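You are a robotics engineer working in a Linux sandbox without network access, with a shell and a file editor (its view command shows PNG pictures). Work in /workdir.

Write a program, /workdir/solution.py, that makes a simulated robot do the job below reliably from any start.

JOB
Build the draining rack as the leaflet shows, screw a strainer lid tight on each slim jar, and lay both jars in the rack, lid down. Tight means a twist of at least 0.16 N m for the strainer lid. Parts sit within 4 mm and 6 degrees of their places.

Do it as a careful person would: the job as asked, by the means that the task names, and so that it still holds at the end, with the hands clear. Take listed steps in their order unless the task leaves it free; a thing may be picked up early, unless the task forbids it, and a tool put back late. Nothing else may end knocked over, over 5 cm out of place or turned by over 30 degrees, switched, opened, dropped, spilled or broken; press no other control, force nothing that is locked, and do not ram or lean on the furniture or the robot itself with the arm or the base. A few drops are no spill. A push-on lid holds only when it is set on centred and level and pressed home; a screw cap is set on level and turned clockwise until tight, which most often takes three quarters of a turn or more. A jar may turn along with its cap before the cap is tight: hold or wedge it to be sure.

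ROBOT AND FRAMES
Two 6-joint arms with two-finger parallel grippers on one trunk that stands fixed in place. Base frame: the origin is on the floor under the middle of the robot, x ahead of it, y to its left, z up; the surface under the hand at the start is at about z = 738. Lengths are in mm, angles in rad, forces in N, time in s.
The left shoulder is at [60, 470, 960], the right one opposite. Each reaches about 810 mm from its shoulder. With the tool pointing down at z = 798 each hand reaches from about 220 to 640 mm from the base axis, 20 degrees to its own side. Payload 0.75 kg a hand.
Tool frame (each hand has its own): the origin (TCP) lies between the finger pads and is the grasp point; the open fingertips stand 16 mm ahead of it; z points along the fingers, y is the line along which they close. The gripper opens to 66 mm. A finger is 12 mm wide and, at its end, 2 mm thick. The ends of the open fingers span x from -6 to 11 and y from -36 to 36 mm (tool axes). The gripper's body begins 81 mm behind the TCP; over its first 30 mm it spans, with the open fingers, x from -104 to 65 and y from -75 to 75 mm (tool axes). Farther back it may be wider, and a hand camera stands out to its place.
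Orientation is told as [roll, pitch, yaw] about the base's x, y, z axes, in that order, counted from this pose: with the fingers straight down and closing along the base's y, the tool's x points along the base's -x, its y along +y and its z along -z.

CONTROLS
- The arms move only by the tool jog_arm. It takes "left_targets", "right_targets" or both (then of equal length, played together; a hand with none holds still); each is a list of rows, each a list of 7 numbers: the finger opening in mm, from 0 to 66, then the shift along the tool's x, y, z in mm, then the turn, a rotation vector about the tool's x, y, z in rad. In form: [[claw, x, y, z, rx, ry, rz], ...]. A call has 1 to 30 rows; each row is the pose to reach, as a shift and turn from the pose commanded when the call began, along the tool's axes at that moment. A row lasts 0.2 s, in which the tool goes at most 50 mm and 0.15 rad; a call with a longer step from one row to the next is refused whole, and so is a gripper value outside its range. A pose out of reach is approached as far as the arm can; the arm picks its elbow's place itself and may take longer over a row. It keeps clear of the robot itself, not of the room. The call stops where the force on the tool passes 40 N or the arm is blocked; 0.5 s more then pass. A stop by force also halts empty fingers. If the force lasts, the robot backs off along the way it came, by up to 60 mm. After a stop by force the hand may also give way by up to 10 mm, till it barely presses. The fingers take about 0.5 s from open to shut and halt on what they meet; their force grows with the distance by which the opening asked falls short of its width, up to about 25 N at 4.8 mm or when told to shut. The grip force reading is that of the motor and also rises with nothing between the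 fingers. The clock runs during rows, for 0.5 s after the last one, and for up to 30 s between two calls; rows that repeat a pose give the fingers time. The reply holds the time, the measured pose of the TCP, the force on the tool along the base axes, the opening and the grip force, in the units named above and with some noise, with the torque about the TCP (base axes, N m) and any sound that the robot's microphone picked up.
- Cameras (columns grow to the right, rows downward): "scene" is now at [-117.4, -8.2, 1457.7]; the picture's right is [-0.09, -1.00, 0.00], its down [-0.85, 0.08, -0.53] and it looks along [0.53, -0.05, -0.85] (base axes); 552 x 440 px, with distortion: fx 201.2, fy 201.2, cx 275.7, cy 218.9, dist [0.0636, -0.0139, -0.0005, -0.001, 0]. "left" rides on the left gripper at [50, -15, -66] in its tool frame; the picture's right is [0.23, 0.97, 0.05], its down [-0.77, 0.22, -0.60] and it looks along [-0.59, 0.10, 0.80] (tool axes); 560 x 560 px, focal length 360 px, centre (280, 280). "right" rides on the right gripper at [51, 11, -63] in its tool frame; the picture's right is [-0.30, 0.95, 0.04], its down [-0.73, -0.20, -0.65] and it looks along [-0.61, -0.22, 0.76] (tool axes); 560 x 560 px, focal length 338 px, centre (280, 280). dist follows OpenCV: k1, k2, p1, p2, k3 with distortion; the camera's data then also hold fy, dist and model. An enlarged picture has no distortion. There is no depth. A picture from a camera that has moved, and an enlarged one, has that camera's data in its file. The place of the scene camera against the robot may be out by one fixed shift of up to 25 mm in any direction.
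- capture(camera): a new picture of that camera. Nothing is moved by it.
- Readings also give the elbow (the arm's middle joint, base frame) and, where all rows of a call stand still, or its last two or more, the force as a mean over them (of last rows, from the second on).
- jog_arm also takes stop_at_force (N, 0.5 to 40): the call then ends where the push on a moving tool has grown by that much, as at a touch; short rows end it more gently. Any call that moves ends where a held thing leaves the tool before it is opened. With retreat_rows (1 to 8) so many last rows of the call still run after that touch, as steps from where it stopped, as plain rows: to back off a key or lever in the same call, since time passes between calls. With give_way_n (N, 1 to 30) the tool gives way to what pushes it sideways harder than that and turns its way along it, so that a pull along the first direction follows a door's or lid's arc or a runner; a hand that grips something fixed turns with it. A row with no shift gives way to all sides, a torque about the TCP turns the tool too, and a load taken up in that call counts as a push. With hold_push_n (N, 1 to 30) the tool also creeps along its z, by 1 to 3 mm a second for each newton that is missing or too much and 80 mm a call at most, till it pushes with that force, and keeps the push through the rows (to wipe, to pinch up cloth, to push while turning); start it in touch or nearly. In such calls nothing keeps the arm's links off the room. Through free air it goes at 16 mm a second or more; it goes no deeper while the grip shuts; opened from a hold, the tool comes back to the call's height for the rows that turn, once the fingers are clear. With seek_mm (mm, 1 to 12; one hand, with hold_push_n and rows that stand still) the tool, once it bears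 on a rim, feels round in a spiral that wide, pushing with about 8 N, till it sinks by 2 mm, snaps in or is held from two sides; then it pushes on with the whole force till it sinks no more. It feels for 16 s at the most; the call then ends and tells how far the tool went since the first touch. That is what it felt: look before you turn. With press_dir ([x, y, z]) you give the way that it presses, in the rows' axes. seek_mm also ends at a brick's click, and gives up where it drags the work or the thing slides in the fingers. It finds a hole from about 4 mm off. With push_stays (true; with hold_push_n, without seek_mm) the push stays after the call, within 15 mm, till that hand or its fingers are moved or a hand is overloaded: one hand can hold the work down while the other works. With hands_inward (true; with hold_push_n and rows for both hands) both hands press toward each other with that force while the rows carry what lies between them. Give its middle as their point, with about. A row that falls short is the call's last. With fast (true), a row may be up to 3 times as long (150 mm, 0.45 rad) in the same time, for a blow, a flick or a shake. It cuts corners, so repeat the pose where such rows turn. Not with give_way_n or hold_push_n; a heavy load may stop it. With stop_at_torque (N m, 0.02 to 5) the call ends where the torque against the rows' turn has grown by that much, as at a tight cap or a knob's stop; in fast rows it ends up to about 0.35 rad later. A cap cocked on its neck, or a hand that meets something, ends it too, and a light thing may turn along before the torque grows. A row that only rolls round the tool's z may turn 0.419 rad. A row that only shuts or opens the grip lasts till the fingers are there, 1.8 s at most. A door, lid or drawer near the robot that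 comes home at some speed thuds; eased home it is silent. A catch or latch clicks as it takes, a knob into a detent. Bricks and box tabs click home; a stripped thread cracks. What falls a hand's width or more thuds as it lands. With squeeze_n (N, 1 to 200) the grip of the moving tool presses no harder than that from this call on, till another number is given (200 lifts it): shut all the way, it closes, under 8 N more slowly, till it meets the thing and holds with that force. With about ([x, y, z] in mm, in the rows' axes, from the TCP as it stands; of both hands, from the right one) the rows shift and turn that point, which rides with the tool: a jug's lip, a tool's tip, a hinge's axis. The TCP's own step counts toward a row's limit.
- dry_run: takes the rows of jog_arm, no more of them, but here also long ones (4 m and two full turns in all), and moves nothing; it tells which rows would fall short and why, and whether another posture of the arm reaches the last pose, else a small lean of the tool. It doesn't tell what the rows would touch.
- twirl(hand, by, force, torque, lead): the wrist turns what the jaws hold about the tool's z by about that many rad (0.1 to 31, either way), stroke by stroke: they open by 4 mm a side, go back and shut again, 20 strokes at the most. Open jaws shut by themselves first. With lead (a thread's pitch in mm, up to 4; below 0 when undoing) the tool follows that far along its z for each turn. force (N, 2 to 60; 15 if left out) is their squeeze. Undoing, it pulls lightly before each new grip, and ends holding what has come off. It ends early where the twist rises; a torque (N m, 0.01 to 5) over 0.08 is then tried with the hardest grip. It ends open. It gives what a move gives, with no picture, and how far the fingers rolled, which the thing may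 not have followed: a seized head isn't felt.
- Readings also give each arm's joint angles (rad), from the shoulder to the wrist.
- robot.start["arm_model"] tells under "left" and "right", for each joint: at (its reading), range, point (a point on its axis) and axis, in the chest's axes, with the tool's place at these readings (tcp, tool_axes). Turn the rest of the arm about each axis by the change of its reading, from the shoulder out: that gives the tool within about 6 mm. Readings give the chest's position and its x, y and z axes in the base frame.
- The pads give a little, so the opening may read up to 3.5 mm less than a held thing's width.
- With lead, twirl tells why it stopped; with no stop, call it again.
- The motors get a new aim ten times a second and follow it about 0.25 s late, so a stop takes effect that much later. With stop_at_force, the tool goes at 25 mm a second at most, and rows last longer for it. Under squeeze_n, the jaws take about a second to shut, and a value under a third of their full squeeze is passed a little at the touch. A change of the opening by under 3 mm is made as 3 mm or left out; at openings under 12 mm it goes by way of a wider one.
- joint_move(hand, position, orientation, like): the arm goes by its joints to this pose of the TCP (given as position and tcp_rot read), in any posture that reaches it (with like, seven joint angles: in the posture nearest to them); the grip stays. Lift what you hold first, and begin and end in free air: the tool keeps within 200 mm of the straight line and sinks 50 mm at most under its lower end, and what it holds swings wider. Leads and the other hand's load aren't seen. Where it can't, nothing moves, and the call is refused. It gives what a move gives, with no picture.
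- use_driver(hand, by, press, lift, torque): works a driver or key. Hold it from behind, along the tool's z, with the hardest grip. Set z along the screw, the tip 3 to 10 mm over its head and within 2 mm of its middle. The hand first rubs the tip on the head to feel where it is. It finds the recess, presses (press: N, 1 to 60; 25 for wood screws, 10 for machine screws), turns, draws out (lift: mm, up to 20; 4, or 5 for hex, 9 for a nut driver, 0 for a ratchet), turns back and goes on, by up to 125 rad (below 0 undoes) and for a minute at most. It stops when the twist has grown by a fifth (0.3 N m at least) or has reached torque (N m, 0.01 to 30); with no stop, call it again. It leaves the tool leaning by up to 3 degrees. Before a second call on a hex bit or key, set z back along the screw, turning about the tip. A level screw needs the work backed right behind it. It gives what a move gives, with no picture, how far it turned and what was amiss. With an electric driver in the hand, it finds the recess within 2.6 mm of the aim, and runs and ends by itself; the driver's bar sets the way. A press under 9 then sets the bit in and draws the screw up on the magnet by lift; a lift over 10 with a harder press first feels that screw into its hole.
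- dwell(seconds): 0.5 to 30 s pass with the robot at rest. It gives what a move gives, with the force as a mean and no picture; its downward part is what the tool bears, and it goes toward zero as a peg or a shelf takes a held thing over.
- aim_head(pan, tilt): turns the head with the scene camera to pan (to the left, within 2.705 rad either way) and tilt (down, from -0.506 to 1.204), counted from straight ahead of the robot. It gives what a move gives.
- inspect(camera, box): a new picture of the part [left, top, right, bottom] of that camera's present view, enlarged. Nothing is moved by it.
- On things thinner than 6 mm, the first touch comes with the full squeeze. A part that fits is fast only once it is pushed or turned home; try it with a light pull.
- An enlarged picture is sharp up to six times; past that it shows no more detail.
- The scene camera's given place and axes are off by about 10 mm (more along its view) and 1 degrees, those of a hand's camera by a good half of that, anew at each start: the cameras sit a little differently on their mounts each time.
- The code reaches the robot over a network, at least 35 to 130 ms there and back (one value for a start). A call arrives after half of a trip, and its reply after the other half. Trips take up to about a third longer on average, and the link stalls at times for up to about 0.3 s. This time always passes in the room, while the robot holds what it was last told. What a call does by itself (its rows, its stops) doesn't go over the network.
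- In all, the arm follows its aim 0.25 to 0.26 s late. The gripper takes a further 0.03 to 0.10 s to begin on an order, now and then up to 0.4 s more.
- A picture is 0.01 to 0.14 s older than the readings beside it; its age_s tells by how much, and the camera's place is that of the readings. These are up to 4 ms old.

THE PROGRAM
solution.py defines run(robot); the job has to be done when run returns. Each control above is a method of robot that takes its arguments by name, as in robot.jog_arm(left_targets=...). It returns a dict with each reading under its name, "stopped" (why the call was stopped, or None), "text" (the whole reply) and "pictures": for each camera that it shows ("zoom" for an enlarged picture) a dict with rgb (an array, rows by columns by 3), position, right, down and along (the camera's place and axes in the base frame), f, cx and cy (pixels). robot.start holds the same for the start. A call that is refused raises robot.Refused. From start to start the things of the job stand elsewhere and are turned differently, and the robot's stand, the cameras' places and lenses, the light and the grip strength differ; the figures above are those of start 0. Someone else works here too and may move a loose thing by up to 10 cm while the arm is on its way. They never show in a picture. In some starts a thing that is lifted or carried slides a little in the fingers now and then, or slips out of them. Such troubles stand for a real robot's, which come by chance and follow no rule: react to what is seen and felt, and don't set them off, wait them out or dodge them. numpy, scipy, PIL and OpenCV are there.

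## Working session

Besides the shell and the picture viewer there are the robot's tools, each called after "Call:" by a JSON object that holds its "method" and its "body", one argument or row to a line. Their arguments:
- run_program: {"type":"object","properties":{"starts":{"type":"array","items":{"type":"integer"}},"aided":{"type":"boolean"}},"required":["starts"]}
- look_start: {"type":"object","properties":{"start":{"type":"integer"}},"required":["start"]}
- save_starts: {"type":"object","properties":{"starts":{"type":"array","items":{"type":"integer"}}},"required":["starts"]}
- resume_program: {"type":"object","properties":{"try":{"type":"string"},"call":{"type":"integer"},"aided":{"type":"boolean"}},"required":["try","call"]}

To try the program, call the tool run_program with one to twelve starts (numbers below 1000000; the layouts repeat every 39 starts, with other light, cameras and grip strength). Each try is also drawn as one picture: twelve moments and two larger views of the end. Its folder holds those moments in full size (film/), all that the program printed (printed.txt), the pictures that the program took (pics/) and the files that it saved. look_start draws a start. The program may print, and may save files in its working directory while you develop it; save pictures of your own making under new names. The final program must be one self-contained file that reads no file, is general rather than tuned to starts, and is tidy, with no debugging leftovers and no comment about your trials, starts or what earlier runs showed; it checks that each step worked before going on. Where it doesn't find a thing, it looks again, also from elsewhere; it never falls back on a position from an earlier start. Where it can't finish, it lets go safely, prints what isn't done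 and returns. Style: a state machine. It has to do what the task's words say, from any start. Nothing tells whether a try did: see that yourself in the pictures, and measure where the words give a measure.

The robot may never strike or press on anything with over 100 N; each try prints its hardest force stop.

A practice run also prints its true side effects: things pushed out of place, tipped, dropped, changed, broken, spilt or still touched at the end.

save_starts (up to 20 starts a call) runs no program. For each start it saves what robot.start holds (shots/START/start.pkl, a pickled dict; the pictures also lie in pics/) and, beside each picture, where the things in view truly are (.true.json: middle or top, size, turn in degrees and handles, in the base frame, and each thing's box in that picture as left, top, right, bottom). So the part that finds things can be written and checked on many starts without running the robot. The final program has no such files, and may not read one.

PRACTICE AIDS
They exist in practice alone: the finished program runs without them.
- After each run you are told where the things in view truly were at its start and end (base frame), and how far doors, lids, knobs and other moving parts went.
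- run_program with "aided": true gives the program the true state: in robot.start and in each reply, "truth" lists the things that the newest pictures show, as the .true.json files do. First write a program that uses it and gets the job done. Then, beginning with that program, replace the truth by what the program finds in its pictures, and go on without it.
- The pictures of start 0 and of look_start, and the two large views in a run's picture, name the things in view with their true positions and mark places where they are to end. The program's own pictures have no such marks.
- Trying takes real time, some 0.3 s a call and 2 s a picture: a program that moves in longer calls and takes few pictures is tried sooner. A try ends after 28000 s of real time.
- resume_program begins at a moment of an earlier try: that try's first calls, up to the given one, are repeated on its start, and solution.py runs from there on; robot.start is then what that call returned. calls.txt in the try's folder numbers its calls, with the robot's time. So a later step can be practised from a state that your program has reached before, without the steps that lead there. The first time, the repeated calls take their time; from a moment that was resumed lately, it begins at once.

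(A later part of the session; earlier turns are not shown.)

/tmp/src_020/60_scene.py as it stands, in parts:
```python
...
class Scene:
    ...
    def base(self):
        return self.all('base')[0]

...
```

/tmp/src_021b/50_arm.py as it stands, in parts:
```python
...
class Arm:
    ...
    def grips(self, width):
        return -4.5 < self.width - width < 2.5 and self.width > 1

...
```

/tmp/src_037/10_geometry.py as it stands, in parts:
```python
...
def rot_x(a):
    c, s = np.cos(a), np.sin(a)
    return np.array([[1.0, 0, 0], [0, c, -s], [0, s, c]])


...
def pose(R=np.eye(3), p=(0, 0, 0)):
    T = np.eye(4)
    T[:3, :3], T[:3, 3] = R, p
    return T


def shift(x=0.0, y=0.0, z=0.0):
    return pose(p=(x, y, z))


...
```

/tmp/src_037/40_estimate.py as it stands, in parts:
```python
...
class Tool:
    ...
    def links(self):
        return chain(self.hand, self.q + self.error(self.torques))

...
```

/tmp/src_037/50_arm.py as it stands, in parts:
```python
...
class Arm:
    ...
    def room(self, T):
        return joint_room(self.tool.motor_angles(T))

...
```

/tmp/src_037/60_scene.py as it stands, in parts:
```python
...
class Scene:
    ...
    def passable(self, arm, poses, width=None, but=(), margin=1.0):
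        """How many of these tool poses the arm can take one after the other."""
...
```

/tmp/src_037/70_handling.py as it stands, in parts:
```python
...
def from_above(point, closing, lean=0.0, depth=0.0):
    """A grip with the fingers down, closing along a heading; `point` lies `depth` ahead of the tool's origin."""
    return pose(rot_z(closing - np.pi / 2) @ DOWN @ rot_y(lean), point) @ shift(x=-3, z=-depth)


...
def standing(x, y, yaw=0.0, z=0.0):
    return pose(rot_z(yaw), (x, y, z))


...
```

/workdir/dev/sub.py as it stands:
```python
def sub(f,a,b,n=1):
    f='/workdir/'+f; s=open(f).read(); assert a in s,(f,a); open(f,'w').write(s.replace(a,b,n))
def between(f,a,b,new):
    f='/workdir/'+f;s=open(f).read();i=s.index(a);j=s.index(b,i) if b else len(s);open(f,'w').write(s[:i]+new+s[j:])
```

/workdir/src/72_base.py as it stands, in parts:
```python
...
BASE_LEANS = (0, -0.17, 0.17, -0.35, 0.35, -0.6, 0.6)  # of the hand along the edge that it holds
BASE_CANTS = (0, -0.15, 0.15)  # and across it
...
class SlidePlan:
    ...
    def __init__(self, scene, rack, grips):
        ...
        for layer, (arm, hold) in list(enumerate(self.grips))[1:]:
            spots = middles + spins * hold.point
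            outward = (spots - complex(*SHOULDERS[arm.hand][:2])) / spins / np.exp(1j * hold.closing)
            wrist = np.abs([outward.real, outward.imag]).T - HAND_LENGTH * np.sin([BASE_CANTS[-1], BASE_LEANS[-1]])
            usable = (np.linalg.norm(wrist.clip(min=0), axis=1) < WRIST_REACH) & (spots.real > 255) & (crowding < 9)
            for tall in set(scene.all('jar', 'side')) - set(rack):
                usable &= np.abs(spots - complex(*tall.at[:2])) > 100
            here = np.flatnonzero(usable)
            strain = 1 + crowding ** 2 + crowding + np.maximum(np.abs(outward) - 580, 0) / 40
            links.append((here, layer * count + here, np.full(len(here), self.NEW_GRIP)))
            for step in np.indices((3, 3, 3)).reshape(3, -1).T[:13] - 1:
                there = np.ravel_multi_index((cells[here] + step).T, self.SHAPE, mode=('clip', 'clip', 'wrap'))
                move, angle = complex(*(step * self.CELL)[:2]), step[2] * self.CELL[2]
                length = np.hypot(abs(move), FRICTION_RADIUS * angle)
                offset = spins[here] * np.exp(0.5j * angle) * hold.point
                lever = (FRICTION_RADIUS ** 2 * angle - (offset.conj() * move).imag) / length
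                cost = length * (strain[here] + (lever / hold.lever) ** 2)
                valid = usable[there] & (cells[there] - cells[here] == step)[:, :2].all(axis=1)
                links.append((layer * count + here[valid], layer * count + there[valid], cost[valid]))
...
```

```bash
cd /workdir && cat > /tmp/e.py <<'E'
from sub import sub, between
f='src/72_base.py'
between(f,"        options = [(0, None)]\n","        grips.remove((arm, hold))","""        options = []
        for cant, lean, roll in product(BASE_CANTS, BASE_LEANS, (0, np.pi)):
            slant = 4 * abs(lean) + 10 * abs(cant)
            tips = from_above((hold.point.real, hold.point.imag, 9 + slant), hold.closing + roll, lean)
            grip = tips @ pose(rot_x(cant)) @ shift(z=-16)
            poses = [base.place @ grip @ shift(z=-55)]
            poses += [scene.table.place @ standing(*place) @ grip for place in route]
            count = scene.passable(arm, poses, hold.width + 16, rack) - 1
            if count >= min(len(route), 4) and scene.room(arm, poses[1], hold.width + 16, [base]) > 0:
                options.append((count / (2 if cant else 1) - slant / 2, arm, hold, grip, route[:count]))
        if options:
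            return max(options, key=lambda option: option[0])[1:]
""")
E
./py /tmp/e.py; (./py dev/t_base2.py 0 7 037_start{22,12,13,14,15,16} > /tmp/a.txt 2>&1 &  ./py dev/t_base2.py 1 7 037_start{17,18,19,20,21,23} > /tmp/b.txt 2>&1; wait); cat /tmp/a.txt /tmp/b.txt | cut -c10-220
```

```text
22 [583.  -5. 147.] l(97-52j) n31 tilt9 cant9 gap17/17 3s
22 [625.  21. -21.] l(-97+0j) n16 tilt13 cant8 gap18/18 | l(97+0j) n9 tilt10 cant0 gap30/28 4s
22 [601.  38. -17.] l(-97+0j) n17 tilt20 cant0 gap11/11 | l(97+0j) n9 tilt10 cant0 gap30/28 4s
22 [624. -21.  -3.] r(-97+0j) n31 tilt34 cant0 gap21/21 2s
22 [632.  11. 210.] l(97+0j) n12 tilt35 cant-7 gap6/6 | l(97-52j) n23 tilt0 cant0 gap30/28 9s
22 [632. -40. 318.] r(-97-52j) n35 tilt20 cant0 gap10/10 3s
22 [625.   9. 156.] r(97+52j) n13 tilt20 cant0 gap17/17 | r(-97+0j) n12 tilt20 cant0 gap30/28 5s
12 [ 481.  -63. -105.] l(-0-89.5j) n28 tilt10 cant0 gap17/16 | r(-97+0j) n5 tilt0 cant0 gap23/23 5s
12 [517. -60.  71.] r(-0-89.5j) n17 tilt34 cant0 gap7/7 2s
12 [510. -54.  -5.] r(-97+0j) n10 tilt0 cant0 gap30/24 | r(97+0j) n11 tilt0 cant0 gap24/23 5s
12 [546. -73.   1.] r(-97+0j) n10 tilt0 cant0 gap30/19 | r(97+0j) n13 tilt0 cant0 gap21/21 5s
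12 [568. -69. -68.] r(-97+0j) n16 tilt34 cant0 gap11/8 | r(97+0j) n13 tilt0 cant0 gap21/21 4s
12 [516. -26.  -7.] r(-97+0j) n13 tilt0 cant0 gap9/9 | r(97+0j) n10 tilt0 cant0 gap28/23 5s
12 [567. -52.  77.] r83.5j n15 tilt10 cant0 gap5/5 | r(-0-89.5j) n8 tilt0 cant0 gap20/18 5s
13 [574.  -4. -97.] l(-97-52j) n14 tilt10 cant0 gap22/22 | l(97+0j) n15 tilt22 cant8 gap30/30 4s
13 [ 612.   34. -216.] l(97+52j) n17 tilt9 cant9 gap16/16 | l(-0-89.5j) n9 tilt10 cant0 gap30/30 4s
13 [ 617.   32. -160.] l(97-52j) n36 tilt10 cant0 gap30/18 3s
13 [565.  39. -93.] l(-97+0j) n16 tilt10 cant0 gap18/18 | l(97+0j) n11 tilt10 cant0 gap30/30 4s
13 [ 602.   59. -199.] l(97+52j) n16 tilt20 cant0 gap10/10 | l(-0-89.5j) n9 tilt10 cant0 gap30/30 4s
13 [604.   3. -19.] l(-97+52j) n14 tilt20 cant0 gap30/30 | l(97+0j) n9 tilt10 cant0 gap30/30 4s
13 [ 572.   50. -193.] l(97+52j) n14 tilt10 cant0 gap25/25 | l(-0-89.5j) n9 tilt10 cant0 gap30/30 4s
14 [564. -39. -86.] r(-0-89.5j) n40 tilt10 cant0 gap29/15 3s
14 [605. -25.  89.] r(-97+52j) n4 tilt10 cant0 gap15/15 | r83.5j n15 tilt10 cant0 gap22/22 | r(-0-89.5j) n6 tilt0 cant0 gap30/30 6s
14 [ 623.  -34. -254.] r83.5j n14 tilt22 cant-8 gap20/20 | r(-0-89.5j) n10 tilt20 cant0 gap22/22 4s
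14 [609. -34.  16.] r(-97-52j) n33 tilt10 cant0 gap30/30 2s
14 [ 626.  -34. -164.] r(97+52j) n15 tilt20 cant0 gap30/22 | r(-97+0j) n10 tilt10 cant0 gap30/30 4s
14 [ 611.  -44. -212.] r(97+52j) n18 tilt10 cant0 gap11/11 | r(-97+0j) n10 tilt0 cant0 gap30/30 4s
14 [ 610.  -59. -167.] r(97+52j) n17 tilt0 cant0 gap17/17 | r(-97+0j) n10 tilt0 cant0 gap30/30 5s
15 [495.  26. -79.] l(-97+0j) n16 tilt0 cant0 gap20/13 | l(97+0j) n9 tilt0 cant0 gap30/19 5s
15 [550.  39. -33.] l(-97+52j) n12 tilt0 cant0 gap6/6 | l(97+0j) n9 tilt0 cant0 gap30/19 4s
15 [ 545.   45. -151.] r(97+52j) n12 tilt10 cant0 gap29/21 | r(-97+0j) n11 tilt10 cant0 gap21/19 3s
15 [555.  52.  43.] r(-97+0j) n26 tilt9 cant-9 gap21/19 2s
15 [534.  53.  81.] l83.5j n14 tilt0 cant0 gap19/19 | l(97-52j) n7 tilt0 cant0 gap30/19 6s
15 [536.  75. 104.] l83.5j n15 tilt0 cant0 gap9/9 | l(97-52j) n8 tilt0 cant0 gap21/19 5s
15 [538.  28.  24.] l(-97+52j) n9 tilt0 cant0 gap19/19 | l(97+0j) n10 tilt10 cant0 gap30/19 4s
16 [497.  44.   9.] l(97+0j) n5 tilt35 cant7 gap29/22 | l(97+0j) n11 tilt10 cant0 gap22/17 3s
16 [589.  34.  -6.] l(-97+52j) n13 tilt0 cant0 gap12/12 | l(97+0j) n9 tilt0 cant0 gap30/18 4s
16 [559.  51. -93.] r(-0-89.5j) n32 tilt34 cant0 gap12/12 | r(-0-89.5j) n6 tilt0 cant0 gap18/18 4s
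16 [ 582.   19. -169.] l(97-52j) n33 tilt0 cant0 gap9/9 3s
16 [584.  33.  18.] l(-97+0j) n14 tilt20 cant0 gap10/10 | l(97+0j) n9 tilt10 cant0 gap30/18 4s
16 [549.  38.  95.] l83.5j n13 tilt10 cant0 gap11/11 | l(55-83.5j) n7 tilt0 cant0 gap30/19 5s
16 [550.  59.  -7.] l(-97+0j) n12 tilt0 cant0 gap30/30 | l(97+0j) n9 tilt10 cant0 gap30/18 4s
17 [ 468.  -45. -105.] r(97+0j) n14 tilt0 cant0 gap30/21 | r(-97+0j) n10 tilt0 cant0 gap30/30 5s
17 [ 534.  -98. -178.] r(97+0j) n13 tilt0 cant0 gap24/24 | r(-97-52j) n8 tilt10 cant0 gap30/30 4s
17 [ 506.  -52. -141.] r(97+0j) n9 tilt0 cant0 gap13/13 | r(-97+0j) n11 tilt10 cant0 gap30/30 5s
17 [486. -90. -14.] r(97+0j) n17 tilt20 cant0 gap20/20 | l(97-52j) n3 tilt0 cant0 gap30/30 3s
17 [493. -77.  67.] r(-0-89.5j) n16 tilt22 cant-8 gap4/4 2s
17 [506. -42. -60.] r(-97-52j) n12 tilt10 cant0 gap4/4 | r(97+0j) n13 tilt0 cant0 gap18/18 4s
17 [512. -27.  19.] r(-97+52j) n14 tilt0 cant0 gap7/7 | r(97-52j) n9 tilt0 cant0 gap21/21 5s
18 [503. -11.  19.] r(-97+52j) n10 tilt0 cant0 gap17/17 | l(97+0j) n9 tilt10 cant0 gap30/21 4s
18 [569.  -8. 112.] l(97+52j) n16 tilt9 cant9 gap11/11 | r(-97-52j) n10 tilt10 cant0 gap30/21 3s
18 [515. -44. 149.] r(-97+0j) n9 tilt34 cant0 gap18/18 | r(-97+0j) n9 tilt0 cant0 gap30/21 4s
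18 [522. -35.  72.] r83.5j n12 tilt10 cant0 gap20/20 | r(-0-89.5j) n6 tilt0 cant0 gap27/21 4s
18 [478. -84. 173.] r(-97+0j) n9 tilt34 cant0 gap5/5 | r(-97+0j) n10 tilt0 cant0 gap30/20 4s
18 [534.  19. -19.] l(-97+52j) n14 tilt0 cant0 gap19/17 | l(97+0j) n9 tilt10 cant0 gap30/21 4s
18 [484. -55. -10.] r(97+0j) n14 tilt34 cant0 gap28/21 | l(97+0j) n5 tilt0 cant0 gap21/19 4s
19 [ 524.  -53. -177.] r(97+52j) n9 tilt0 cant0 gap30/19 | r(-97+0j) n10 tilt0 cant0 gap30/22 5s
19 [ 597.  -77. -193.] r(97+0j) n17 tilt10 cant0 gap30/29 | r(-97-52j) n8 tilt10 cant0 gap30/28 4s
19 [ 569.  -56. -312.] r(-97+0j) n13 tilt0 cant0 gap17/17 | r(97-52j) n10 tilt0 cant0 gap30/28 4s
19 [ 609.  -51. -252.] r83.5j n17 tilt20 cant0 gap29/21 | r(-0-89.5j) n7 tilt0 cant0 gap24/24 4s
19 [ 593.  -16. -169.] r(97+52j) n13 tilt0 cant0 gap17/17 | r(-97+0j) n10 tilt0 cant0 gap30/22 4s
19 [566. -93. -15.] r(-97+0j) n13 tilt0 cant0 gap17/17 | r(97+0j) n13 tilt0 cant0 gap23/23 4s
19 [ 582.  -83. -354.] r(-97+0j) n13 tilt0 cant0 gap25/22 | r(97+0j) n13 tilt0 cant0 gap23/23 4s
20 [ 427.   22. -172.] l(-97+0j) n10 tilt20 cant0 gap30/27 | r(-97+0j) n6 tilt0 cant0 gap27/17 5s
20 [ 481.   10. -181.] r(97+0j) n9 tilt0 cant0 gap21/21 | r(-97+0j) n11 tilt10 cant0 gap30/17 4s
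20 [466.  33.  -6.] l(-97+52j) n9 tilt0 cant0 gap30/23 | l(97-52j) n6 tilt0 cant0 gap24/23 5s
20 [487.  31.  -4.] l(-97+52j) n6 tilt0 cant0 gap30/30 | l(97+0j) n10 tilt10 cant0 gap30/23 4s
20 [ 471.   41. -259.] l(-0-89.5j) n7 tilt34 cant0 gap30/24 | l(-0-89.5j) n8 tilt10 cant0 gap24/12 3s
20 [ 486.   63. -343.] l(97+0j) n14 tilt20 cant0 gap23/18 1s
20 [ 455.    8. -326.] l(97+0j) n13 tilt20 cant0 gap4/4 1s
21 [557.  24. -97.] r(-0-89.5j) n35 tilt20 cant0 gap19/19 | r(-0-89.5j) n3 tilt0 cant0 gap30/25 4s
21 [616.  24. -69.] l(-97+52j) n4 tilt35 cant7 gap8/6 | l(-97+52j) n16 tilt13 cant8 gap7/7 | l(97+0j) n10 tilt10 cant0 gap26/18 5s
21 [578.  56.  16.] l(-97+0j) n15 tilt10 cant0 gap11/11 | l(97+0j) n9 tilt10 cant0 gap30/25 4s
21 [620.  30. -82.] l(-0-89.5j) n13 tilt34 cant0 gap14/14 | r(-0-89.5j) n29 tilt0 cant0 gap28/25 7s
21 [ 614.   55. -267.] l83.5j n19 tilt20 cant0 gap5/5 | l(97-52j) n7 tilt0 cant0 gap22/22 5s
21 [594.  13.  74.] l(97+52j) n4 tilt10 cant0 gap6/6 | l83.5j n16 tilt10 cant0 gap20/19 | l(97-52j) n6 tilt0 cant0 gap30/25 6s
21 [ 649.   44. -279.] l83.5j n9 tilt35 cant7 gap4/4 | l83.5j n11 tilt0 cant0 gap20/20 | l(97-52j) n6 tilt0 cant0 gap30/25 6s
23 [551.  31. -96.] r(97+0j) n11 tilt20 cant0 gap30/18 | r(97+52j) n5 tilt0 cant0 gap30/30 | r(-97+0j) n11 tilt10 cant0 gap30/17 6s
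23 [ 616.  -42. -182.] l(97-52j) n13 tilt34 cant0 gap10/10 | r(97+52j) n6 tilt0 cant0 gap30/25 | r(-97+0j) n10 tilt10 cant0 gap30/17 6s
23 [605.  91.  16.] l(-97+0j) n14 tilt10 cant0 gap15/15 | l(97+0j) n9 tilt10 cant0 gap30/19 4s
23 [534. -16.   7.] l(-97+52j) n10 tilt0 cant0 gap18/18 | l(97+0j) n9 tilt10 cant0 gap30/18 4s
23 [ 537.   -8. -165.] r(97+52j) n13 tilt0 cant0 gap13/13 | r(-97+0j) n10 tilt10 cant0 gap30/17 5s
23 [606.  38.  45.] l(-97+52j) n14 tilt20 cant0 gap20/20 | l(97+0j) n10 tilt0 cant0 gap27/18 4s
23 [578. -33.   6.] l(-97+52j) n13 tilt20 cant0 gap5/5 | l(97+0j) n9 tilt10 cant0 gap30/18 4s
```

```bash
cd /workdir && cat > /tmp/e.py <<'E'
from sub import sub, between
f='src/72_base.py'
sub(f,"""            strain = 1 + crowding ** 2 + crowding + np.maximum(np.abs(outward) - 580, 0) / 40
            links.append((here, layer * count + here, np.full(len(here), self.NEW_GRIP)))
""","""            stretch = 1 + np.maximum(np.abs(outward) - 580, 0) / 40
            strain = stretch + crowding ** 2 + crowding
            links.append((here, layer * count + here, self.NEW_GRIP * stretch[here]))
""")
E
./py /tmp/e.py; (./py dev/t_base2.py 0 1 037_start{22,12,13,14,15,16,17,18,19,20,21,23} > /tmp/a.txt 2>&1 &  ./py dev/t_base2.py 1 1 036_start{117..128} > /tmp/b.txt 2>&1; wait); cat /tmp/a.txt /tmp/b.txt | cut -c10-220
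```

```text
22 [583.  -5. 147.] l(97-52j) n31 tilt9 cant9 gap17/17 3s
12 [ 481.  -63. -105.] r(-0-89.5j) n8 tilt0 cant0 gap17/17 | r83.5j n7 tilt0 cant0 gap17/17 | r(-97+0j) n16 tilt0 cant0 gap23/18 7s
13 [574.  -4. -97.] l(-97-52j) n17 tilt10 cant0 gap22/22 | l(97+0j) n15 tilt10 cant0 gap30/30 5s
14 [564. -39. -86.] r(-0-89.5j) n40 tilt10 cant0 gap29/15 3s
15 [495.  26. -79.] l(-97+0j) n17 tilt0 cant0 gap20/13 | l(97+0j) n8 tilt0 cant0 gap30/19 5s
16 [497.  44.   9.] l(-97+52j) n7 tilt0 cant0 gap29/18 | l(97+0j) n9 tilt0 cant0 gap18/18 4s
17 [ 468.  -45. -105.] r(97+0j) n14 tilt0 cant0 gap30/21 | r(-97+0j) n10 tilt0 cant0 gap30/30 5s
18 [503. -11.  19.] r(-97+52j) n11 tilt0 cant0 gap17/17 | l(97+0j) n8 tilt0 cant0 gap30/21 5s
19 [ 524.  -53. -177.] r(97+52j) n9 tilt0 cant0 gap30/19 | r(-97+0j) n10 tilt0 cant0 gap30/22 5s
20 [ 427.   22. -172.] r(55+83.5j) n8 tilt0 cant0 gap30/27 | r(-97+0j) n11 tilt0 cant0 gap27/24 4s
21 [557.  24. -97.] l(-0-89.5j) n36 tilt10 cant0 gap19/19 | r(-97+0j) n5 tilt0 cant0 gap25/25 5s
23 [551.  31. -96.] r(97+0j) n15 tilt20 cant0 gap30/18 | l(97-52j) n18 tilt0 cant0 gap30/17 5s
117 [536.  -9. -89.] r(97-52j) n17 tilt0 cant0 gap19/12 | r(-97+0j) n11 tilt0 cant0 gap30/29 5s
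118 [504. -53. 173.] r(97+52j) n8 tilt0 cant0 gap30/29 | r(-97+0j) n10 tilt0 cant0 gap30/30 4s
119 [426. -16.  84.] l(97-52j) n14 tilt10 cant0 gap30/10 3s
120 [532. -73.   0.] r(-97+0j) n10 tilt0 cant0 gap30/25 | r(97+0j) n12 tilt0 cant0 gap29/21 5s
121 [457.   4. -77.] r(-0-89.5j) n31 tilt10 cant0 gap30/18 3s
122 [ 567.   -8. -102.] r(97-52j) n20 tilt0 cant0 gap16/15 | r(-97+0j) n11 tilt0 cant0 gap30/19 5s
123 [546.  -7.   9.] r(-97-52j) n28 tilt0 cant0 gap30/18 4s
124 [ 427.  -49. -180.] r(-97+0j) n13 tilt20 cant0 gap30/22 2s
125 [522. -22. -98.] r(97+0j) n17 tilt0 cant0 gap24/10 | r(-97+0j) n10 tilt0 cant0 gap29/17 5s
126 [546.  -8. -10.] l(-97+52j) n12 tilt0 cant0 gap30/22 | l(97+0j) n8 tilt0 cant0 gap30/30 4s
127 [548.  42. -84.] l(-97+0j) n16 tilt0 cant0 gap28/17 | l(97+0j) n9 tilt0 cant0 gap30/27 5s
128 [ 455.   35. -176.] l(97-52j) n24 tilt0 cant0 gap23/23 3s
```

```bash
cd /workdir && cat src/74_sides.py src/76_rails.py
```

```text
# ---------------------------------------------------------------- standing the sides in their slots

SIDE_TOPS = ((25, 80), (32, 95), (0, 67), (38, 102), (-20, 57), (57, 102), (-54, 50))  # on the top edge, best first
SIDE_OPENING = 13.0
SLOTS = (-SLOT_X, SLOT_X)
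SLOT_DEPTH = SLOT_TOP - TRAY_FLOOR
FOOT = np.array([(0, 64.0, 0), (0, -64.0, 0)])


def foot_offsets(side, base, slot):
    """How far the foot's corners, first the one under the high end, are from their places in a slot."""
    return apply(inverse(base.place) @ side.place, FOOT) - FOOT - (slot, 0, TRAY_FLOOR)


def outward_lean(side, base, slot):
    return np.arcsin(side.place[:3, 2] @ base.place[:3, 0]) * np.sign(slot)


def stands_in_slot(scene, side, slot):
    within, lean = (10.0, 12 * DEG) if scene.covered(side) else (2.8, 5.5 * DEG)
    seated = np.abs(foot_offsets(side, scene.base, slot)).max() < within
    return seated and abs(outward_lean(side, scene.base, slot)) < lean


def slotted(scene):
    """For each slot the side that has been left in it, or None."""
    sides = scene.resting('side')
    return {slot: next((side for side in sides if stands_in_slot(scene, side, slot)), None) for slot in SLOTS}


def side_pose(slot, height=0.0, inset=0.0, tilt=0.0, across=0.0):
    """A side's pose on the base, leaning a little inward, by the place of the foot corner under its high end."""
    R = rot_y(-np.sign(slot) * DEG) @ rot_x(-tilt * DEG)
    return pose(R, (slot + across, 64 - inset, TRAY_FLOOR + height)) @ shift(y=-64)


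def open_slot(scene, arm, T, margin=0.02):
    """The first empty slot in which the arm can stand a side when the tool has the pose T on it, or None."""
    for slot in [slot for slot, side in slotted(scene).items() if not side]:
        goal = scene.base.place @ side_pose(slot) @ T
        if goal[2, 2] < -0.6 and min(arm.room(goal), arm.room(backed_off(goal, 70))) > margin:
            return slot
    return None


def top_grips(scene, arm, place):
    """Grips over a side's top edge, as deep as may be and best such that the arm gets it into a slot."""
    for (rank, (y, z)), lean, roll in product(enumerate(SIDE_TOPS), (0, -0.2, 0.2, -0.45, 0.45), (0, np.pi)):
        fitting = open_slot(scene, arm, from_above((0, y, z - 24), roll, lean, 16), 0.07) is not None
        for depth in (32, 24, 17, 12):
            T = from_above((0, y, z - depth), roll, lean, 16)
            if z - depth >= 28 and HULLS['side'].gaps(inverse(T), HAND_CLOUD).min() >= 8:
                merit = 8 * fitting + depth / 8 - 0.3 * rank - 0.1 * roll - 3 * abs(lean)
                yield Grip(T, WIDTHS['side'], SIDE_OPENING, 70, merit)


def face_grips(scene, arm, place):
    """Also grips over a side's ends and foot, which leave the top free for the other hand."""
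    yield from top_grips(scene, arm, place)
    for (y, z, angle), roll in product(((34, 22, -90), (-34, 18, 90), (-25, 28, 180), (40, 25, -135)), (0, np.pi)):
        T = pose(rot_x(angle * DEG), (0, y, z)) @ from_above((0, 0, 0), roll, 0, 16)
        yield Grip(T, WIDTHS['side'], SIDE_OPENING, 70, 4.5)


def side_grips(scene, arm, place):
    """A side that lies flat is pinched edgewise, one finger in a notch and the other at its end."""
    yield from face_grips(scene, arm, place)
    for (y, z), face, roll, lean, depth in product(NOTCHES, (-1, 1), (-1, 1), (0, -0.35, 0.35), (13, 8, 2)):
        wall, end = y + NOTCH_RADIUS * np.sign(y), 64 * np.sign(y)
        ear = pose(rot_y(face * np.pi / 2), (0, (wall + end) / 2, z + 4.5))
        T = ear @ from_above((0, 0, 0), roll * np.pi / 2, lean, depth)
        yield Grip(T, abs(end - wall), abs(end - wall) + 8.5, 55, -5 - depth / 1.5 - 4 * abs(lean) - abs(y) / 40)


def take_side(scene):
    scene.take(scene.right, [side for side in scene.all('side') if side not in slotted(scene).values()], side_grips, 35)


def slot_side(scene):
    """Lets one foot corner find the slot, slides it to the slot's end and tips the side down."""
    arm, base = scene.carrier, scene.base
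    helper, side, slot = scene.other(arm), arm.load, open_slot(scene, arm, inverse(arm.load.T))

    def move(*place, along=0.0, down=0.0):
        push = base.place[:3, :3] @ (0, along, -down)
        arm.line(arm.bringing(base.place @ side_pose(slot, *place)), 3.0, free=False, push=push)
        scene.measure((helper, None, arm), side, base)
        return foot_offsets(side, base, slot)

    def corner_enters():
        """Aims from just above the slot; a corner that lands on the very edge of a wall is slid off it."""
        for _ in range(3):
            aside, _, height = move(SLOT_DEPTH + 3.5, 8, 7)[0]
            if abs(aside) < 0.8:
                break
        for slide in (0, 0.6, 1.2):
            aside, _, height = move(4.5, 8, 7, -slide * np.sign(aside))[0]
            if height < SLOT_DEPTH - 3 or abs(aside) > 2:
                break
        return height < SLOT_DEPTH - 3 and abs(aside) < 2.5

    scene.park(helper)
    scene.travel(arm, arm.bringing(base.place @ side_pose(slot, SLOT_DEPTH + 15, 8, 7)))
    scene.watch(helper, apply(base.place, (slot, 0, 45)), 90 * DEG, 40 * DEG)
    scene.measure((helper, None, arm), side, base)
    if not any(corner_enters() for _ in range(4)):
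        raise Trouble('the side does not find its slot')
    for along in (0.5, 1.5, 2.5, 4, 6):
        at_end = move(1.5, 1, 7, along=along)[0, 1] > -2.4 - along / 4
        if at_end and move(1, 0.5, 3.5, along=along)[1, 2] < SLOT_DEPTH - 1.5:
            break
    else:
        raise Trouble('the side stays on the end of its slot')
    for down in (2, 4, 8):
        if move(0, 0, 0, down=down)[:, 2].max() < 1.8:
            break
    if not stands_in_slot(scene, side, slot):
        raise Trouble('the side does not go down into its slot')
    leave_side(scene, slot)


def leave_side(scene, slot):
    arm, side, base = scene.carrier, scene.carrier.load, scene.base
    for push in (10, 0):
        arm.line(arm.bringing(base.place @ side_pose(slot)), 3.0, free=False, push=-push * EZ)
    scene.let_go(arm, 24, 70, onto=base)
    side.loosen(doubt(0.5, (0.3, 2, 0.3)))
    scene.measure((scene.other(arm), None, arm), side, base)


def splayed(scene):
    """The slots whose sides lean outward so far that the rails' end caps would land on them."""
    return [slot for slot, side in slotted(scene).items() if outward_lean(side, scene.base, slot) > 1.3 * DEG]


def right_side(scene):
    slot = splayed(scene)[0]
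    scene.take(scene.right, [slotted(scene)[slot]], top_grips, 0)
    leave_side(scene, slot)


# ---------------------------------------------------------------- laying the rails into the notches

RAIL_LEANS = np.array([0, -10, 10, -20, 20, -30, 30]) * DEG


def rail_seat(scene, notch):
    """The pose of a rail that lies in this notch of both sides as they stand."""
    y, z = NOTCHES[notch]
    a, b = [apply(side.place, (0, y, z - 0.3)) for side in sorted(scene.all('side'), key=lambda side: side.at[1])]
    return frame((a + b) / 2, EZ, np.cross(EZ, b - a))


def rail_offsets(scene, rail, notch):
    """How far the rail's ends are from their places in a notch."""
    ends = np.array([(-SLOT_X, 0, 0), (SLOT_X, 0, 0)])
    found = apply(inverse(rail_seat(scene, notch)) @ rail.place, ends)
    return found[np.argsort(found[:, 0])] - ends


def lies_in_notch(scene, rail, notch):
    return (np.abs(rail_offsets(scene, rail, notch)) < (12 if scene.covered(rail) else (8, 2.5, 2.2))).all()


def notched(scene):
    """For each notch, from the lowest up, the rail that has been left in it, or None."""
    return [next((rail for rail in scene.resting('rail') if lies_in_notch(scene, rail, notch)), None)
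            for notch in range(len(NOTCHES))]


def rail_grips(scene, arm, place):
    """Grips from above, best in the rod's middle and as deep as the ground under it allows."""
    along = place[:3, 0]
    level = inverse(place) @ frame(place[:3, 3], EZ - along[2] * along, np.cross(EZ, along))
    for x, lean, roll, depth in product((0, -39, 39), RAIL_LEANS, (-np.pi / 2, np.pi / 2), (1, 6)):
        T = level @ pose(rot_x(lean)) @ from_above((x, 0, 0), roll, 0, depth)
        yield Grip(T, WIDTHS['rail'], 24, 55, 0.2 * (place @ T)[1, 0] - abs(x) / 6 - 3 * abs(lean) - 0.9 * depth)


def take_rail(scene):
    scene.take(scene.left, [rail for rail in scene.all('rail') if rail not in notched(scene)], rail_grips, 30)


def lay_rail(scene):
    arm, base, options = scene.carrier, scene.base, []
    helper, rail, notch = scene.other(arm), arm.load, notched(scene).index(None)
    scene.park(helper)
    for spin, flip in product(np.arange(0, 360, 8) * DEG, (0, np.pi)):
        lie = pose(rot_z(flip) @ rot_x(spin))
        T = arm.bringing(rail_seat(scene, notch) @ shift(z=25) @ lie)
        if T[2, 2] < -0.8 and arm.room(T) > 0.07:
            merit = min(scene.room(arm, T), 5) + 20 * min(arm.room(T), 0.25) - 10 * T[2, 2] + 0.2 * T[1, 0]
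            options.append((merit, lie))
    lie, = best_of(options, 'the hand does not get at the notches')

    def goal(height, aside=(0, 0)):
        seat = rail_seat(scene, notch)
        centring = np.clip(apply(inverse(seat), base.at)[0], -1.5, 1.5)
        return arm.bringing(seat @ shift(centring + aside[0], aside[1], height) @ lie)

    def measure():
        scene.measure((helper, None, arm), rail, base, *scene.all('side'))
        return rail_offsets(scene, rail, notch)

    scene.travel(arm, goal(35))
    scene.watch(helper, apply(rail_seat(scene, notch), (30 * SIDE_SIGN[arm.hand], 0, 0)), 105 * DEG, 35 * DEG)
    for height in (22, 14):
        measure()
        arm.reach(goal(height), 4.0, tries=2)
    off = measure()
    for attempt in range(4):
        arm.line(goal(-1.5, -attempt * np.clip(off.mean(axis=0)[:2], -1, 1)), 3.0, free=False)
        off = measure()
        if lies_in_notch(scene, rail, notch):
            break
    else:
        raise Trouble('the rail does not go down into its notches')
    arm.line(goal(-0.5), 3.0, free=False)
    scene.let_go(arm, 22, 50, onto=base)
    measure()
```

```bash
cd /workdir && cat src/78_jars.py src/80_mishaps.py
```

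```text
# ---------------------------------------------------------------- screwing the lids on

HOLD_HEIGHT, LID_GRIP_HEIGHT = 77.0, 18.5
STATIONS = [(x, y) for x in range(420, 480, 6) for y in range(-96, -20, 8)]
STROKE, MOST_LID_TILT = 140 * DEG, 5.5 * DEG
RISING, FIRM, TIGHT = 0.115, 0.26, 0.36  # torque readings (N m), which include up to 0.08 of the wrist's friction


def from_beside(bearing, pitch, height):
    """A grip round an upright axis, the hand pointing along a bearing and pitched down, its camera below."""
    return pose(rot_z(bearing) @ rot_y(pitch - np.pi / 2) @ DOWN, (0, 0, height))


STEADYING = from_beside(-90 * DEG, 2.5 * DEG, HOLD_HEIGHT) @ shift(z=-2.5)


def upright(thing):
    """A frame that stands like a round thing and is not turned."""
    return frame(thing.at, thing.place[:3, 2], EY)


def station_merit(scene, jar, T):
    """By how many mm a jar could stand off this place and still be held by the left hand and closed by the right."""
    turning = T @ from_above((0, 0, 150), np.pi / 2)
    reach = min(400 * (scene.left.room(T @ STEADYING) - 0.01), 80 * (scene.right.room(turning) + 0.08))
    if reach < 0:
        return -np.inf
    rooms = [scene.room(scene.left, T @ STEADYING @ shift(z=-back), FULL_OPEN, [jar, scene.right]) for back in (0, 12)]
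    return min(*rooms, scene.standing_room(jar, T), reach)


def stationed(scene):
    """The open jars that stand where they can be closed."""
    return [jar for jar in scene.all('jar') if not jar.toppled and station_merit(scene, jar, upright(jar)) > 3]


def round_grips(arm, place, kind, merits, height, back, offset=np.eye(4)):
    """Grips all round a thing's axis, at the pitches that have merits; a hand best points away from its shoulder."""
    for (pitch, merit), bearing in product(merits.items(), np.arange(0, 360, 12) * DEG):
        T = from_beside(bearing, pitch * DEG, height) @ offset
        pointing = (place @ T)[:3, :3] @ (EZ - EX)
        aside = abs(wrap(heading(pointing) - heading(place[:3, 3] - SHOULDERS[arm.hand])))
        yield Grip(T, WIDTHS[kind], FULL_OPEN, back, merit - aside)


def standing_grips(scene, arm, place):
    """Grips with which a jar can be stood on the table; the steep ones reach far down, so that it has room to slide."""
    yield from round_grips(arm, place, 'jar', {70: 0, 60: -1.5, 80: -3, 50: -4.5}, 58, 85)
    yield from round_grips(arm, place, 'jar', {70: -5, 35: -6, 20: -8}, HOLD_HEIGHT, 70)
    yield from round_grips(arm, place, 'jar', {40: -10}, HOLD_HEIGHT, 70, pose(rot_z(np.pi)))


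def jar_grips(scene, arm, place):
    """Also grips on a jar's bottom end, which leave the top free for the other hand."""
    yield from standing_grips(scene, arm, place)
    yield from round_grips(arm, place, 'jar', {-25: -20, -45: -21}, 32, 70)


def take_jar(scene):
    scene.take(scene.right, scene.all('jar'), jar_grips, 12)


def stand_jar(scene):
    arm, places = scene.carrier, [scene.table.place @ shift(x, y) for x, y in STATIONS]
    scene.set_down(arm, [(station_merit(scene, arm.load, T), T) for T in places], 70)


def hold_jar(scene):
    jar = stationed(scene)[0]
    grip = Grip(inverse(jar.place) @ upright(jar) @ STEADYING, WIDTHS['jar'], FULL_OPEN, 55)
    scene.watch(scene.right, jar.at + 60 * EZ, 75 * DEG, 45 * DEG)
    scene.close_in(scene.left, jar, grip, scene.right)
    scene.left.take_over(jar, grip)
    scene.measure((scene.right, None), jar)


def jar_is_steadied(scene):
    return scene.left.load in scene.all('jar') and angle_between(scene.left.place[:3, 2], STEADYING[:3, 2]) < 12 * DEG


def sits_on(lid, jar):
    T = inverse(jar.place) @ lid.place
    return norm(T[:2, 3]) < 4 and LID_TIGHT - 4 < T[2, 3] < LID_LOOSE + 2.5 and T[2, 2] > np.cos(5 * DEG)


def lid_is_set(scene):
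    lid, jar = scene.right.load, scene.left.load
    return jar_is_steadied(scene) and lid in scene.all('lid') and sits_on(lid, jar)


def lids_on(scene, jars):
    """The lids that lie on the mouths of these jars, however askew."""
    mouths = [apply(jar.place, JAR_HEIGHT * EZ) for jar in jars]
    return [lid for lid, mouth in product(scene.all('lid'), mouths) if norm(lid.middle - mouth) < 30]


def turning_grips(scene, arm, place):
    return round_grips(arm, place, 'lid', {90: 0}, LID_GRIP_HEIGHT, 50, shift(x=-3))


def lid_grips(scene, arm, place):
    """Besides the grips for turning a lid, those that only fetch it: slanting ones, and ones over its open end."""
    if arm is scene.right:
        yield from turning_grips(scene, arm, place)
    for end in (np.eye(4), pose(rot_x(np.pi), (0, 0, LID_HEIGHT))):
        for grip in round_grips(arm, place @ end, 'lid', {90: -5, 70: -7, 55: -9}, 4, 50, shift(x=-3, z=-16)):
            yield grip._replace(T=end @ grip.T)


def stray_lids(scene):
    """The lids that lie where the jar is to be held, or where the right hand cannot take them for turning."""
    begun = lids_on(scene, stationed(scene))
    return [lid for lid in scene.all('lid') if lid not in begun and (
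        norm(lid.at[:2] - np.mean(STATIONS, axis=0)) < 110 or not scene.grip_options(scene.right, lid, turning_grips))]


def take_lid(scene):
    jar = scene.left.load
    begun = lids_on(scene, [jar] if jar else [])
    rise = 0 if any(sits_on(lid, jar) for lid in begun) else 30
    scene.take(scene.right, begun or stray_lids(scene) or scene.all('lid'), lid_grips, rise)


def over_jar(scene, height, roll, aside=(0, 0)):
    """The right tool's pose that has the lid at a height over the held jar's bottom, with this roll of the wrist."""
    arm, over = scene.right, scene.left.load.place @ shift(*aside, height)
    return arm.bringing(over @ pose(rot_z(arm.tool.motor_angles(arm.bringing(over))[5] - roll)))


def load_tilt(arm):
    """How far a round load's axis is from the wrist's; beyond a right angle it is held from below."""
    return angle_between(arm.load.T[:3, 2], -EZ)


def set_lid(scene):
    """Lowers the lid onto the neck; if it lands on the rim, it is slid to the middle or aimed at its raised side."""
    arm, lid, jar, cameras = scene.right, scene.right.load, scene.left.load, (scene.left, None, scene.right)
    scene.travel(arm, over_jar(scene, JAR_HEIGHT + 20, -STROKE))
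    scene.measure(cameras, lid)
    aim = np.zeros(2)
    for _ in range(5):
        if load_tilt(arm) > MOST_LID_TILT:
            return
        for _ in range(2):
            arm.reach(over_jar(scene, JAR_HEIGHT + 5, -STROKE, aim), 4.0, 0.7, 2)
            scene.measure(cameras, lid)
        aside = aim
        for push in (0, 0, 1, 2):
            arm.line(over_jar(scene, LID_LOOSE - 0.5, -STROKE, aside), 2.0, free=False, push=-push * EZ)
            scene.measure(cameras, lid)
            lean, offset = (inverse(jar.place) @ lid.place)[:2, 2:].T
            if sits_on(lid, jar):
                return
            if norm(lean) > 3 * DEG:
                break
            aside = aside + 1.5 * (aim - offset)
        aim = aim / 2 - 1.6 * unit(lean if norm(lean) > 2 * DEG else offset)
        arm.withdraw(shift(z=14) @ arm.place, 4.0)
    raise Trouble('the lid does not go onto the neck')


def grip_lid_anew(scene, roll):
    """Opens the fingers, gives the wrist this roll and shuts them again, well down on the lid."""
    arm, lid = scene.right, scene.right.load
    height, slid = apply(inverse(scene.left.load.place), lid.at)[2], lid.T[2, 3] - LID_GRIP_HEIGHT
    way = [over_jar(scene, height, between) for between in np.linspace(arm.tool.q[5], roll, 36)]
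    arm.line(way[0], 25.0, free=False)
    arm.grip(FULL_OPEN)
    arm.follow([arm.tool.motor_angles(T @ shift(z=z)) for T, z in zip(way, np.linspace(0, slid, len(way)))], free=False)
    lid.T = shift(z=-slid) @ lid.T
    arm.shut(lid, WIDTHS['lid'])
    lid.loosen(lid.about_parent(SLIDING / 5))
    scene.measure((scene.left, arm), lid)


def screw_lid(scene):
    """Turns the lid clockwise step by step, in short steps once the twist rises, until it is tight."""
    arm, lid, jar = scene.right, scene.right.load, scene.left.load
    twists, turned = [0.0], 0.0
    while twists[-1] < TIGHT and sum(twist > FIRM for twist in twists) < 5:
        if turned > 1300 * DEG:
            raise Trouble('the lid does not get tight')
        if arm.tool.q[5] > STROKE:
            grip_lid_anew(scene, -STROKE)
        step = (5 if twists[-1] > RISING or max(twists) > 0.2 else 20) * DEG
        arm.line(over_jar(scene, LID_TIGHT + 1, arm.tool.q[5] + step), 25.0, free=False, push=-2 * EZ)
        twists.append(arm.reply['right_torque'][2])
        turned += step
    arm.line(over_jar(scene, LID_TIGHT, arm.tool.q[5] - 2 * DEG), 25.0, free=False)
    jar.loosen(jar.about_parent(SLIDING / 5))
    scene.measure((scene.left, None, arm), lid)
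    if apply(inverse(jar.place), lid.at)[2] > LID_TIGHT + 3:
        raise Trouble('the lid jams before it is down')
    if lid.T[2, 3] > LID_GRIP_HEIGHT + 4:
        grip_lid_anew(scene, arm.tool.q[5])
    join(scene, jar, lid)


def join(scene, jar, lid):
    """Makes one thing of a jar and its lid; the right hand keeps the first one, the left hand the second."""
    keeper = scene.left if scene.all('closed jar') else scene.right
    scene.things.remove(lid)
    jar.kind = 'closed jar'
    if keeper is scene.right:
        jar.put(keeper.tool, lid.T @ shift(z=-LID_TIGHT), doubt(1, (0.7, 0.7, 0)))
    keeper.load, scene.other(keeper).load = jar, None
    scene.let_go(scene.other(keeper), FULL_OPEN, 50)


# ---------------------------------------------------------------- laying the jars in the rack

BAYS = (BAY_X, -BAY_X)
JAR_AXIS = np.array([(0, 0, 20.0), (0, 0, 105.0)])


def bay_pose(bay):
    """A closed jar's pose on the base: lying on the upper two rails, its lid against the rings of the lowest."""
    R = rot_x(135 * DEG)
    low, middle = [R.T @ (bay, y, z + TRAY_FLOOR) for y, z in NOTCHES[:2]]
    return pose(R) @ shift(bay, middle[1] + ROD_RADIUS + JAR_RADIUS, low[2] - RING_RADIUS - LID_TIGHT - LID_HEIGHT)


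def bay_offsets(jar, base, bay):
    """How far two points of the jar's axis are from their places in a bay."""
    return apply(inverse(base.place @ bay_pose(bay)) @ jar.place, JAR_AXIS) - JAR_AXIS


def lies_in_bay(jar, base, bay):
    return np.abs(bay_offsets(jar, base, bay)).max() < 4


def bedded(scene):
    """For each bay the jar that has been left in it, or None."""
    jars = scene.resting('closed jar')
    return {bay: next((jar for jar in jars if lies_in_bay(jar, scene.base, bay)), None) for bay in BAYS}


def laying_grips(scene, arm, place):
    return round_grips(arm, place, 'jar', {2.5: 0, 10: -1.5, 18: -3}, HOLD_HEIGHT, 55, shift(z=-2.5))


def closed_jar_grips(scene, arm, place):
    yield from laying_grips(scene, arm, place)
    yield from (grip._replace(merit=grip.merit - 16) for grip in jar_grips(scene, arm, place))


def put_jar_aside(scene):
    """Stands a closed jar where the hand can later take it from the side."""
    arm, jar, places = scene.carrier, scene.carrier.load, []
    for x, y in product((310, 340, 370), (-230, -260, -290)):
        T = scene.table.place @ shift(x, y * SIDE_SIGN[arm.hand])
        merit = max([option[0] for option in scene.grip_options(arm, jar, laying_grips, T)], default=-20)
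        places.append((merit + scene.standing_room(jar, T) - norm(T[:3, 3] - jar.at) / 50, T))
    scene.set_down(arm, places, 40)


def take_closed_jar(scene):
    jars = [jar for jar in scene.all('closed jar') if jar not in bedded(scene).values()]
    scene.take(scene.right, jars, closed_jar_grips, 15)


def bay_options(scene):
    """Rates the ways to lay the held jar into an empty bay."""
    arm, options = scene.carrier, []
    free = [bay for bay, lying in bedded(scene).items() if not lying]
    for (rank, bay), spin in product(enumerate(free), np.arange(0, 360, 3) * DEG):
        lie = bay_pose(bay) @ pose(rot_z(spin))
        T = arm.bringing(scene.base.place @ lie)
        ease = min(arm.room(T), arm.room(shift(z=40) @ T))
        if T[2, 2] < -0.3 and ease > 0:
            room = scene.room(arm, T, but=[scene.other(arm)], loaded=False)
            options.append((min(room, 6) + 100 * min(ease, 0.045) - 5 * rank, bay, lie))
    return options


def lay_jar(scene):
    arm, base = scene.carrier, scene.base
    helper, jar = scene.other(arm), arm.load
    scene.park(helper)
    bay, lie = best_of(bay_options(scene), 'the hand does not get at the bays')

    def move(height, step):
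        arm.line(arm.bringing(base.place @ shift(z=height) @ lie), step, free=False)
        scene.measure((helper, None, arm), jar, base)
        return bay_offsets(jar, base, bay)

    scene.travel(arm, arm.bringing(base.place @ shift(z=35) @ lie), 25.0)
    scene.watch(helper, apply(base.place @ lie, JAR_AXIS[1]), 95 * DEG * SIDE_SIGN[helper.hand], 40 * DEG)
    jar.loosen(jar.about_parent(SLIDING / 4))
    scene.measure((helper, None, arm), jar, base)
    for height in (18, 8, -1):
        move(height, 3.0)
    if not lies_in_bay(jar, base, bay):
        raise Trouble('the jar does not go down into its bay')
    scene.let_go(arm, FULL_OPEN, up=70, onto=base)
    scene.measure((helper, None, arm), jar, base)


# ---------------------------------------------------------------- loads that cannot be used as they are held

OFFER_PLACES = ((400, 0, 250), (330, 0, 290))
TAKING_GRIPS = {'side': face_grips, 'lid': turning_grips, 'jar': standing_grips, 'closed jar': standing_grips}


def offer(scene, giver, grips):
    """The pose in which to hold a load out so that the other hand gets the best grip on it."""
    now, options = scene.belief.snapshot(), []
    for place, inward, pitch, roll in product(OFFER_PLACES, (90, 120), (10, 45), range(0, 360, 90)):
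        T = scene.table.place @ shift(*place) @ from_beside(inward * DEG * SIDE_SIGN[giver.hand], pitch * DEG, 0)
        T = T @ pose(rot_z(roll * DEG))
        if giver.room(T) > 0.1 and scene.room(giver, T) > 20:
            giver.tool.moved_to(giver.tool.motor_angles(T))
            options += [(option[0], T) for option in scene.grip_options(scene.other(giver), giver.load, grips)]
            scene.belief.restore(now)
    return best_of(options, 'the hands cannot meet')[0]


def pass_on(scene):
    """Gives the load to the other hand, which takes it by its free end."""
    giver, thing = scene.carrier, scene.carrier.load
    taker, grips = scene.other(giver), TAKING_GRIPS[thing.kind]
    scene.park(taker)
    scene.travel(giver, offer(scene, giver, grips), 25.0)
    scene.measure((None, giver), thing)
    grip = best_of(scene.grip_options(taker, thing, grips), 'the hands cannot meet')[-1]
    scene.close_in(taker, thing, grip, giver)
    taker.take_over(thing, grip)
    giver.load = None
    scene.let_go(giver, min(giver.span + 8.5, FULL_OPEN), 60)
    thing.loosen(thing.about_parent(SLIDING / 4))
    scene.measure((giver, None, taker), thing)
    scene.park(giver)


def put_down(scene):
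    """Frees a hand on a clear spot of the table, as near to the right arm as a lid has to be."""
    arm, thing, places = scene.carrier, scene.carrier.load, []
    if not scene.other(arm).load:
        scene.park(scene.other(arm))
    for x, y in product((300, 360, 420), range(-440, 480, 40)):
        T = scene.table.place @ shift(x, y, -HULLS[thing.kind].corners[:, 2].min())
        if -y * SIDE_SIGN[arm.hand] > (0 if arm is scene.left and thing.kind == 'lid' else 170):
            home = SHOULDERS['right'] if thing.kind == 'lid' else thing.at
            places.append((scene.standing_room(thing, T) - norm(T[:3, 3] - home) / 10, T))
    scene.set_down(arm, places, 70)
```

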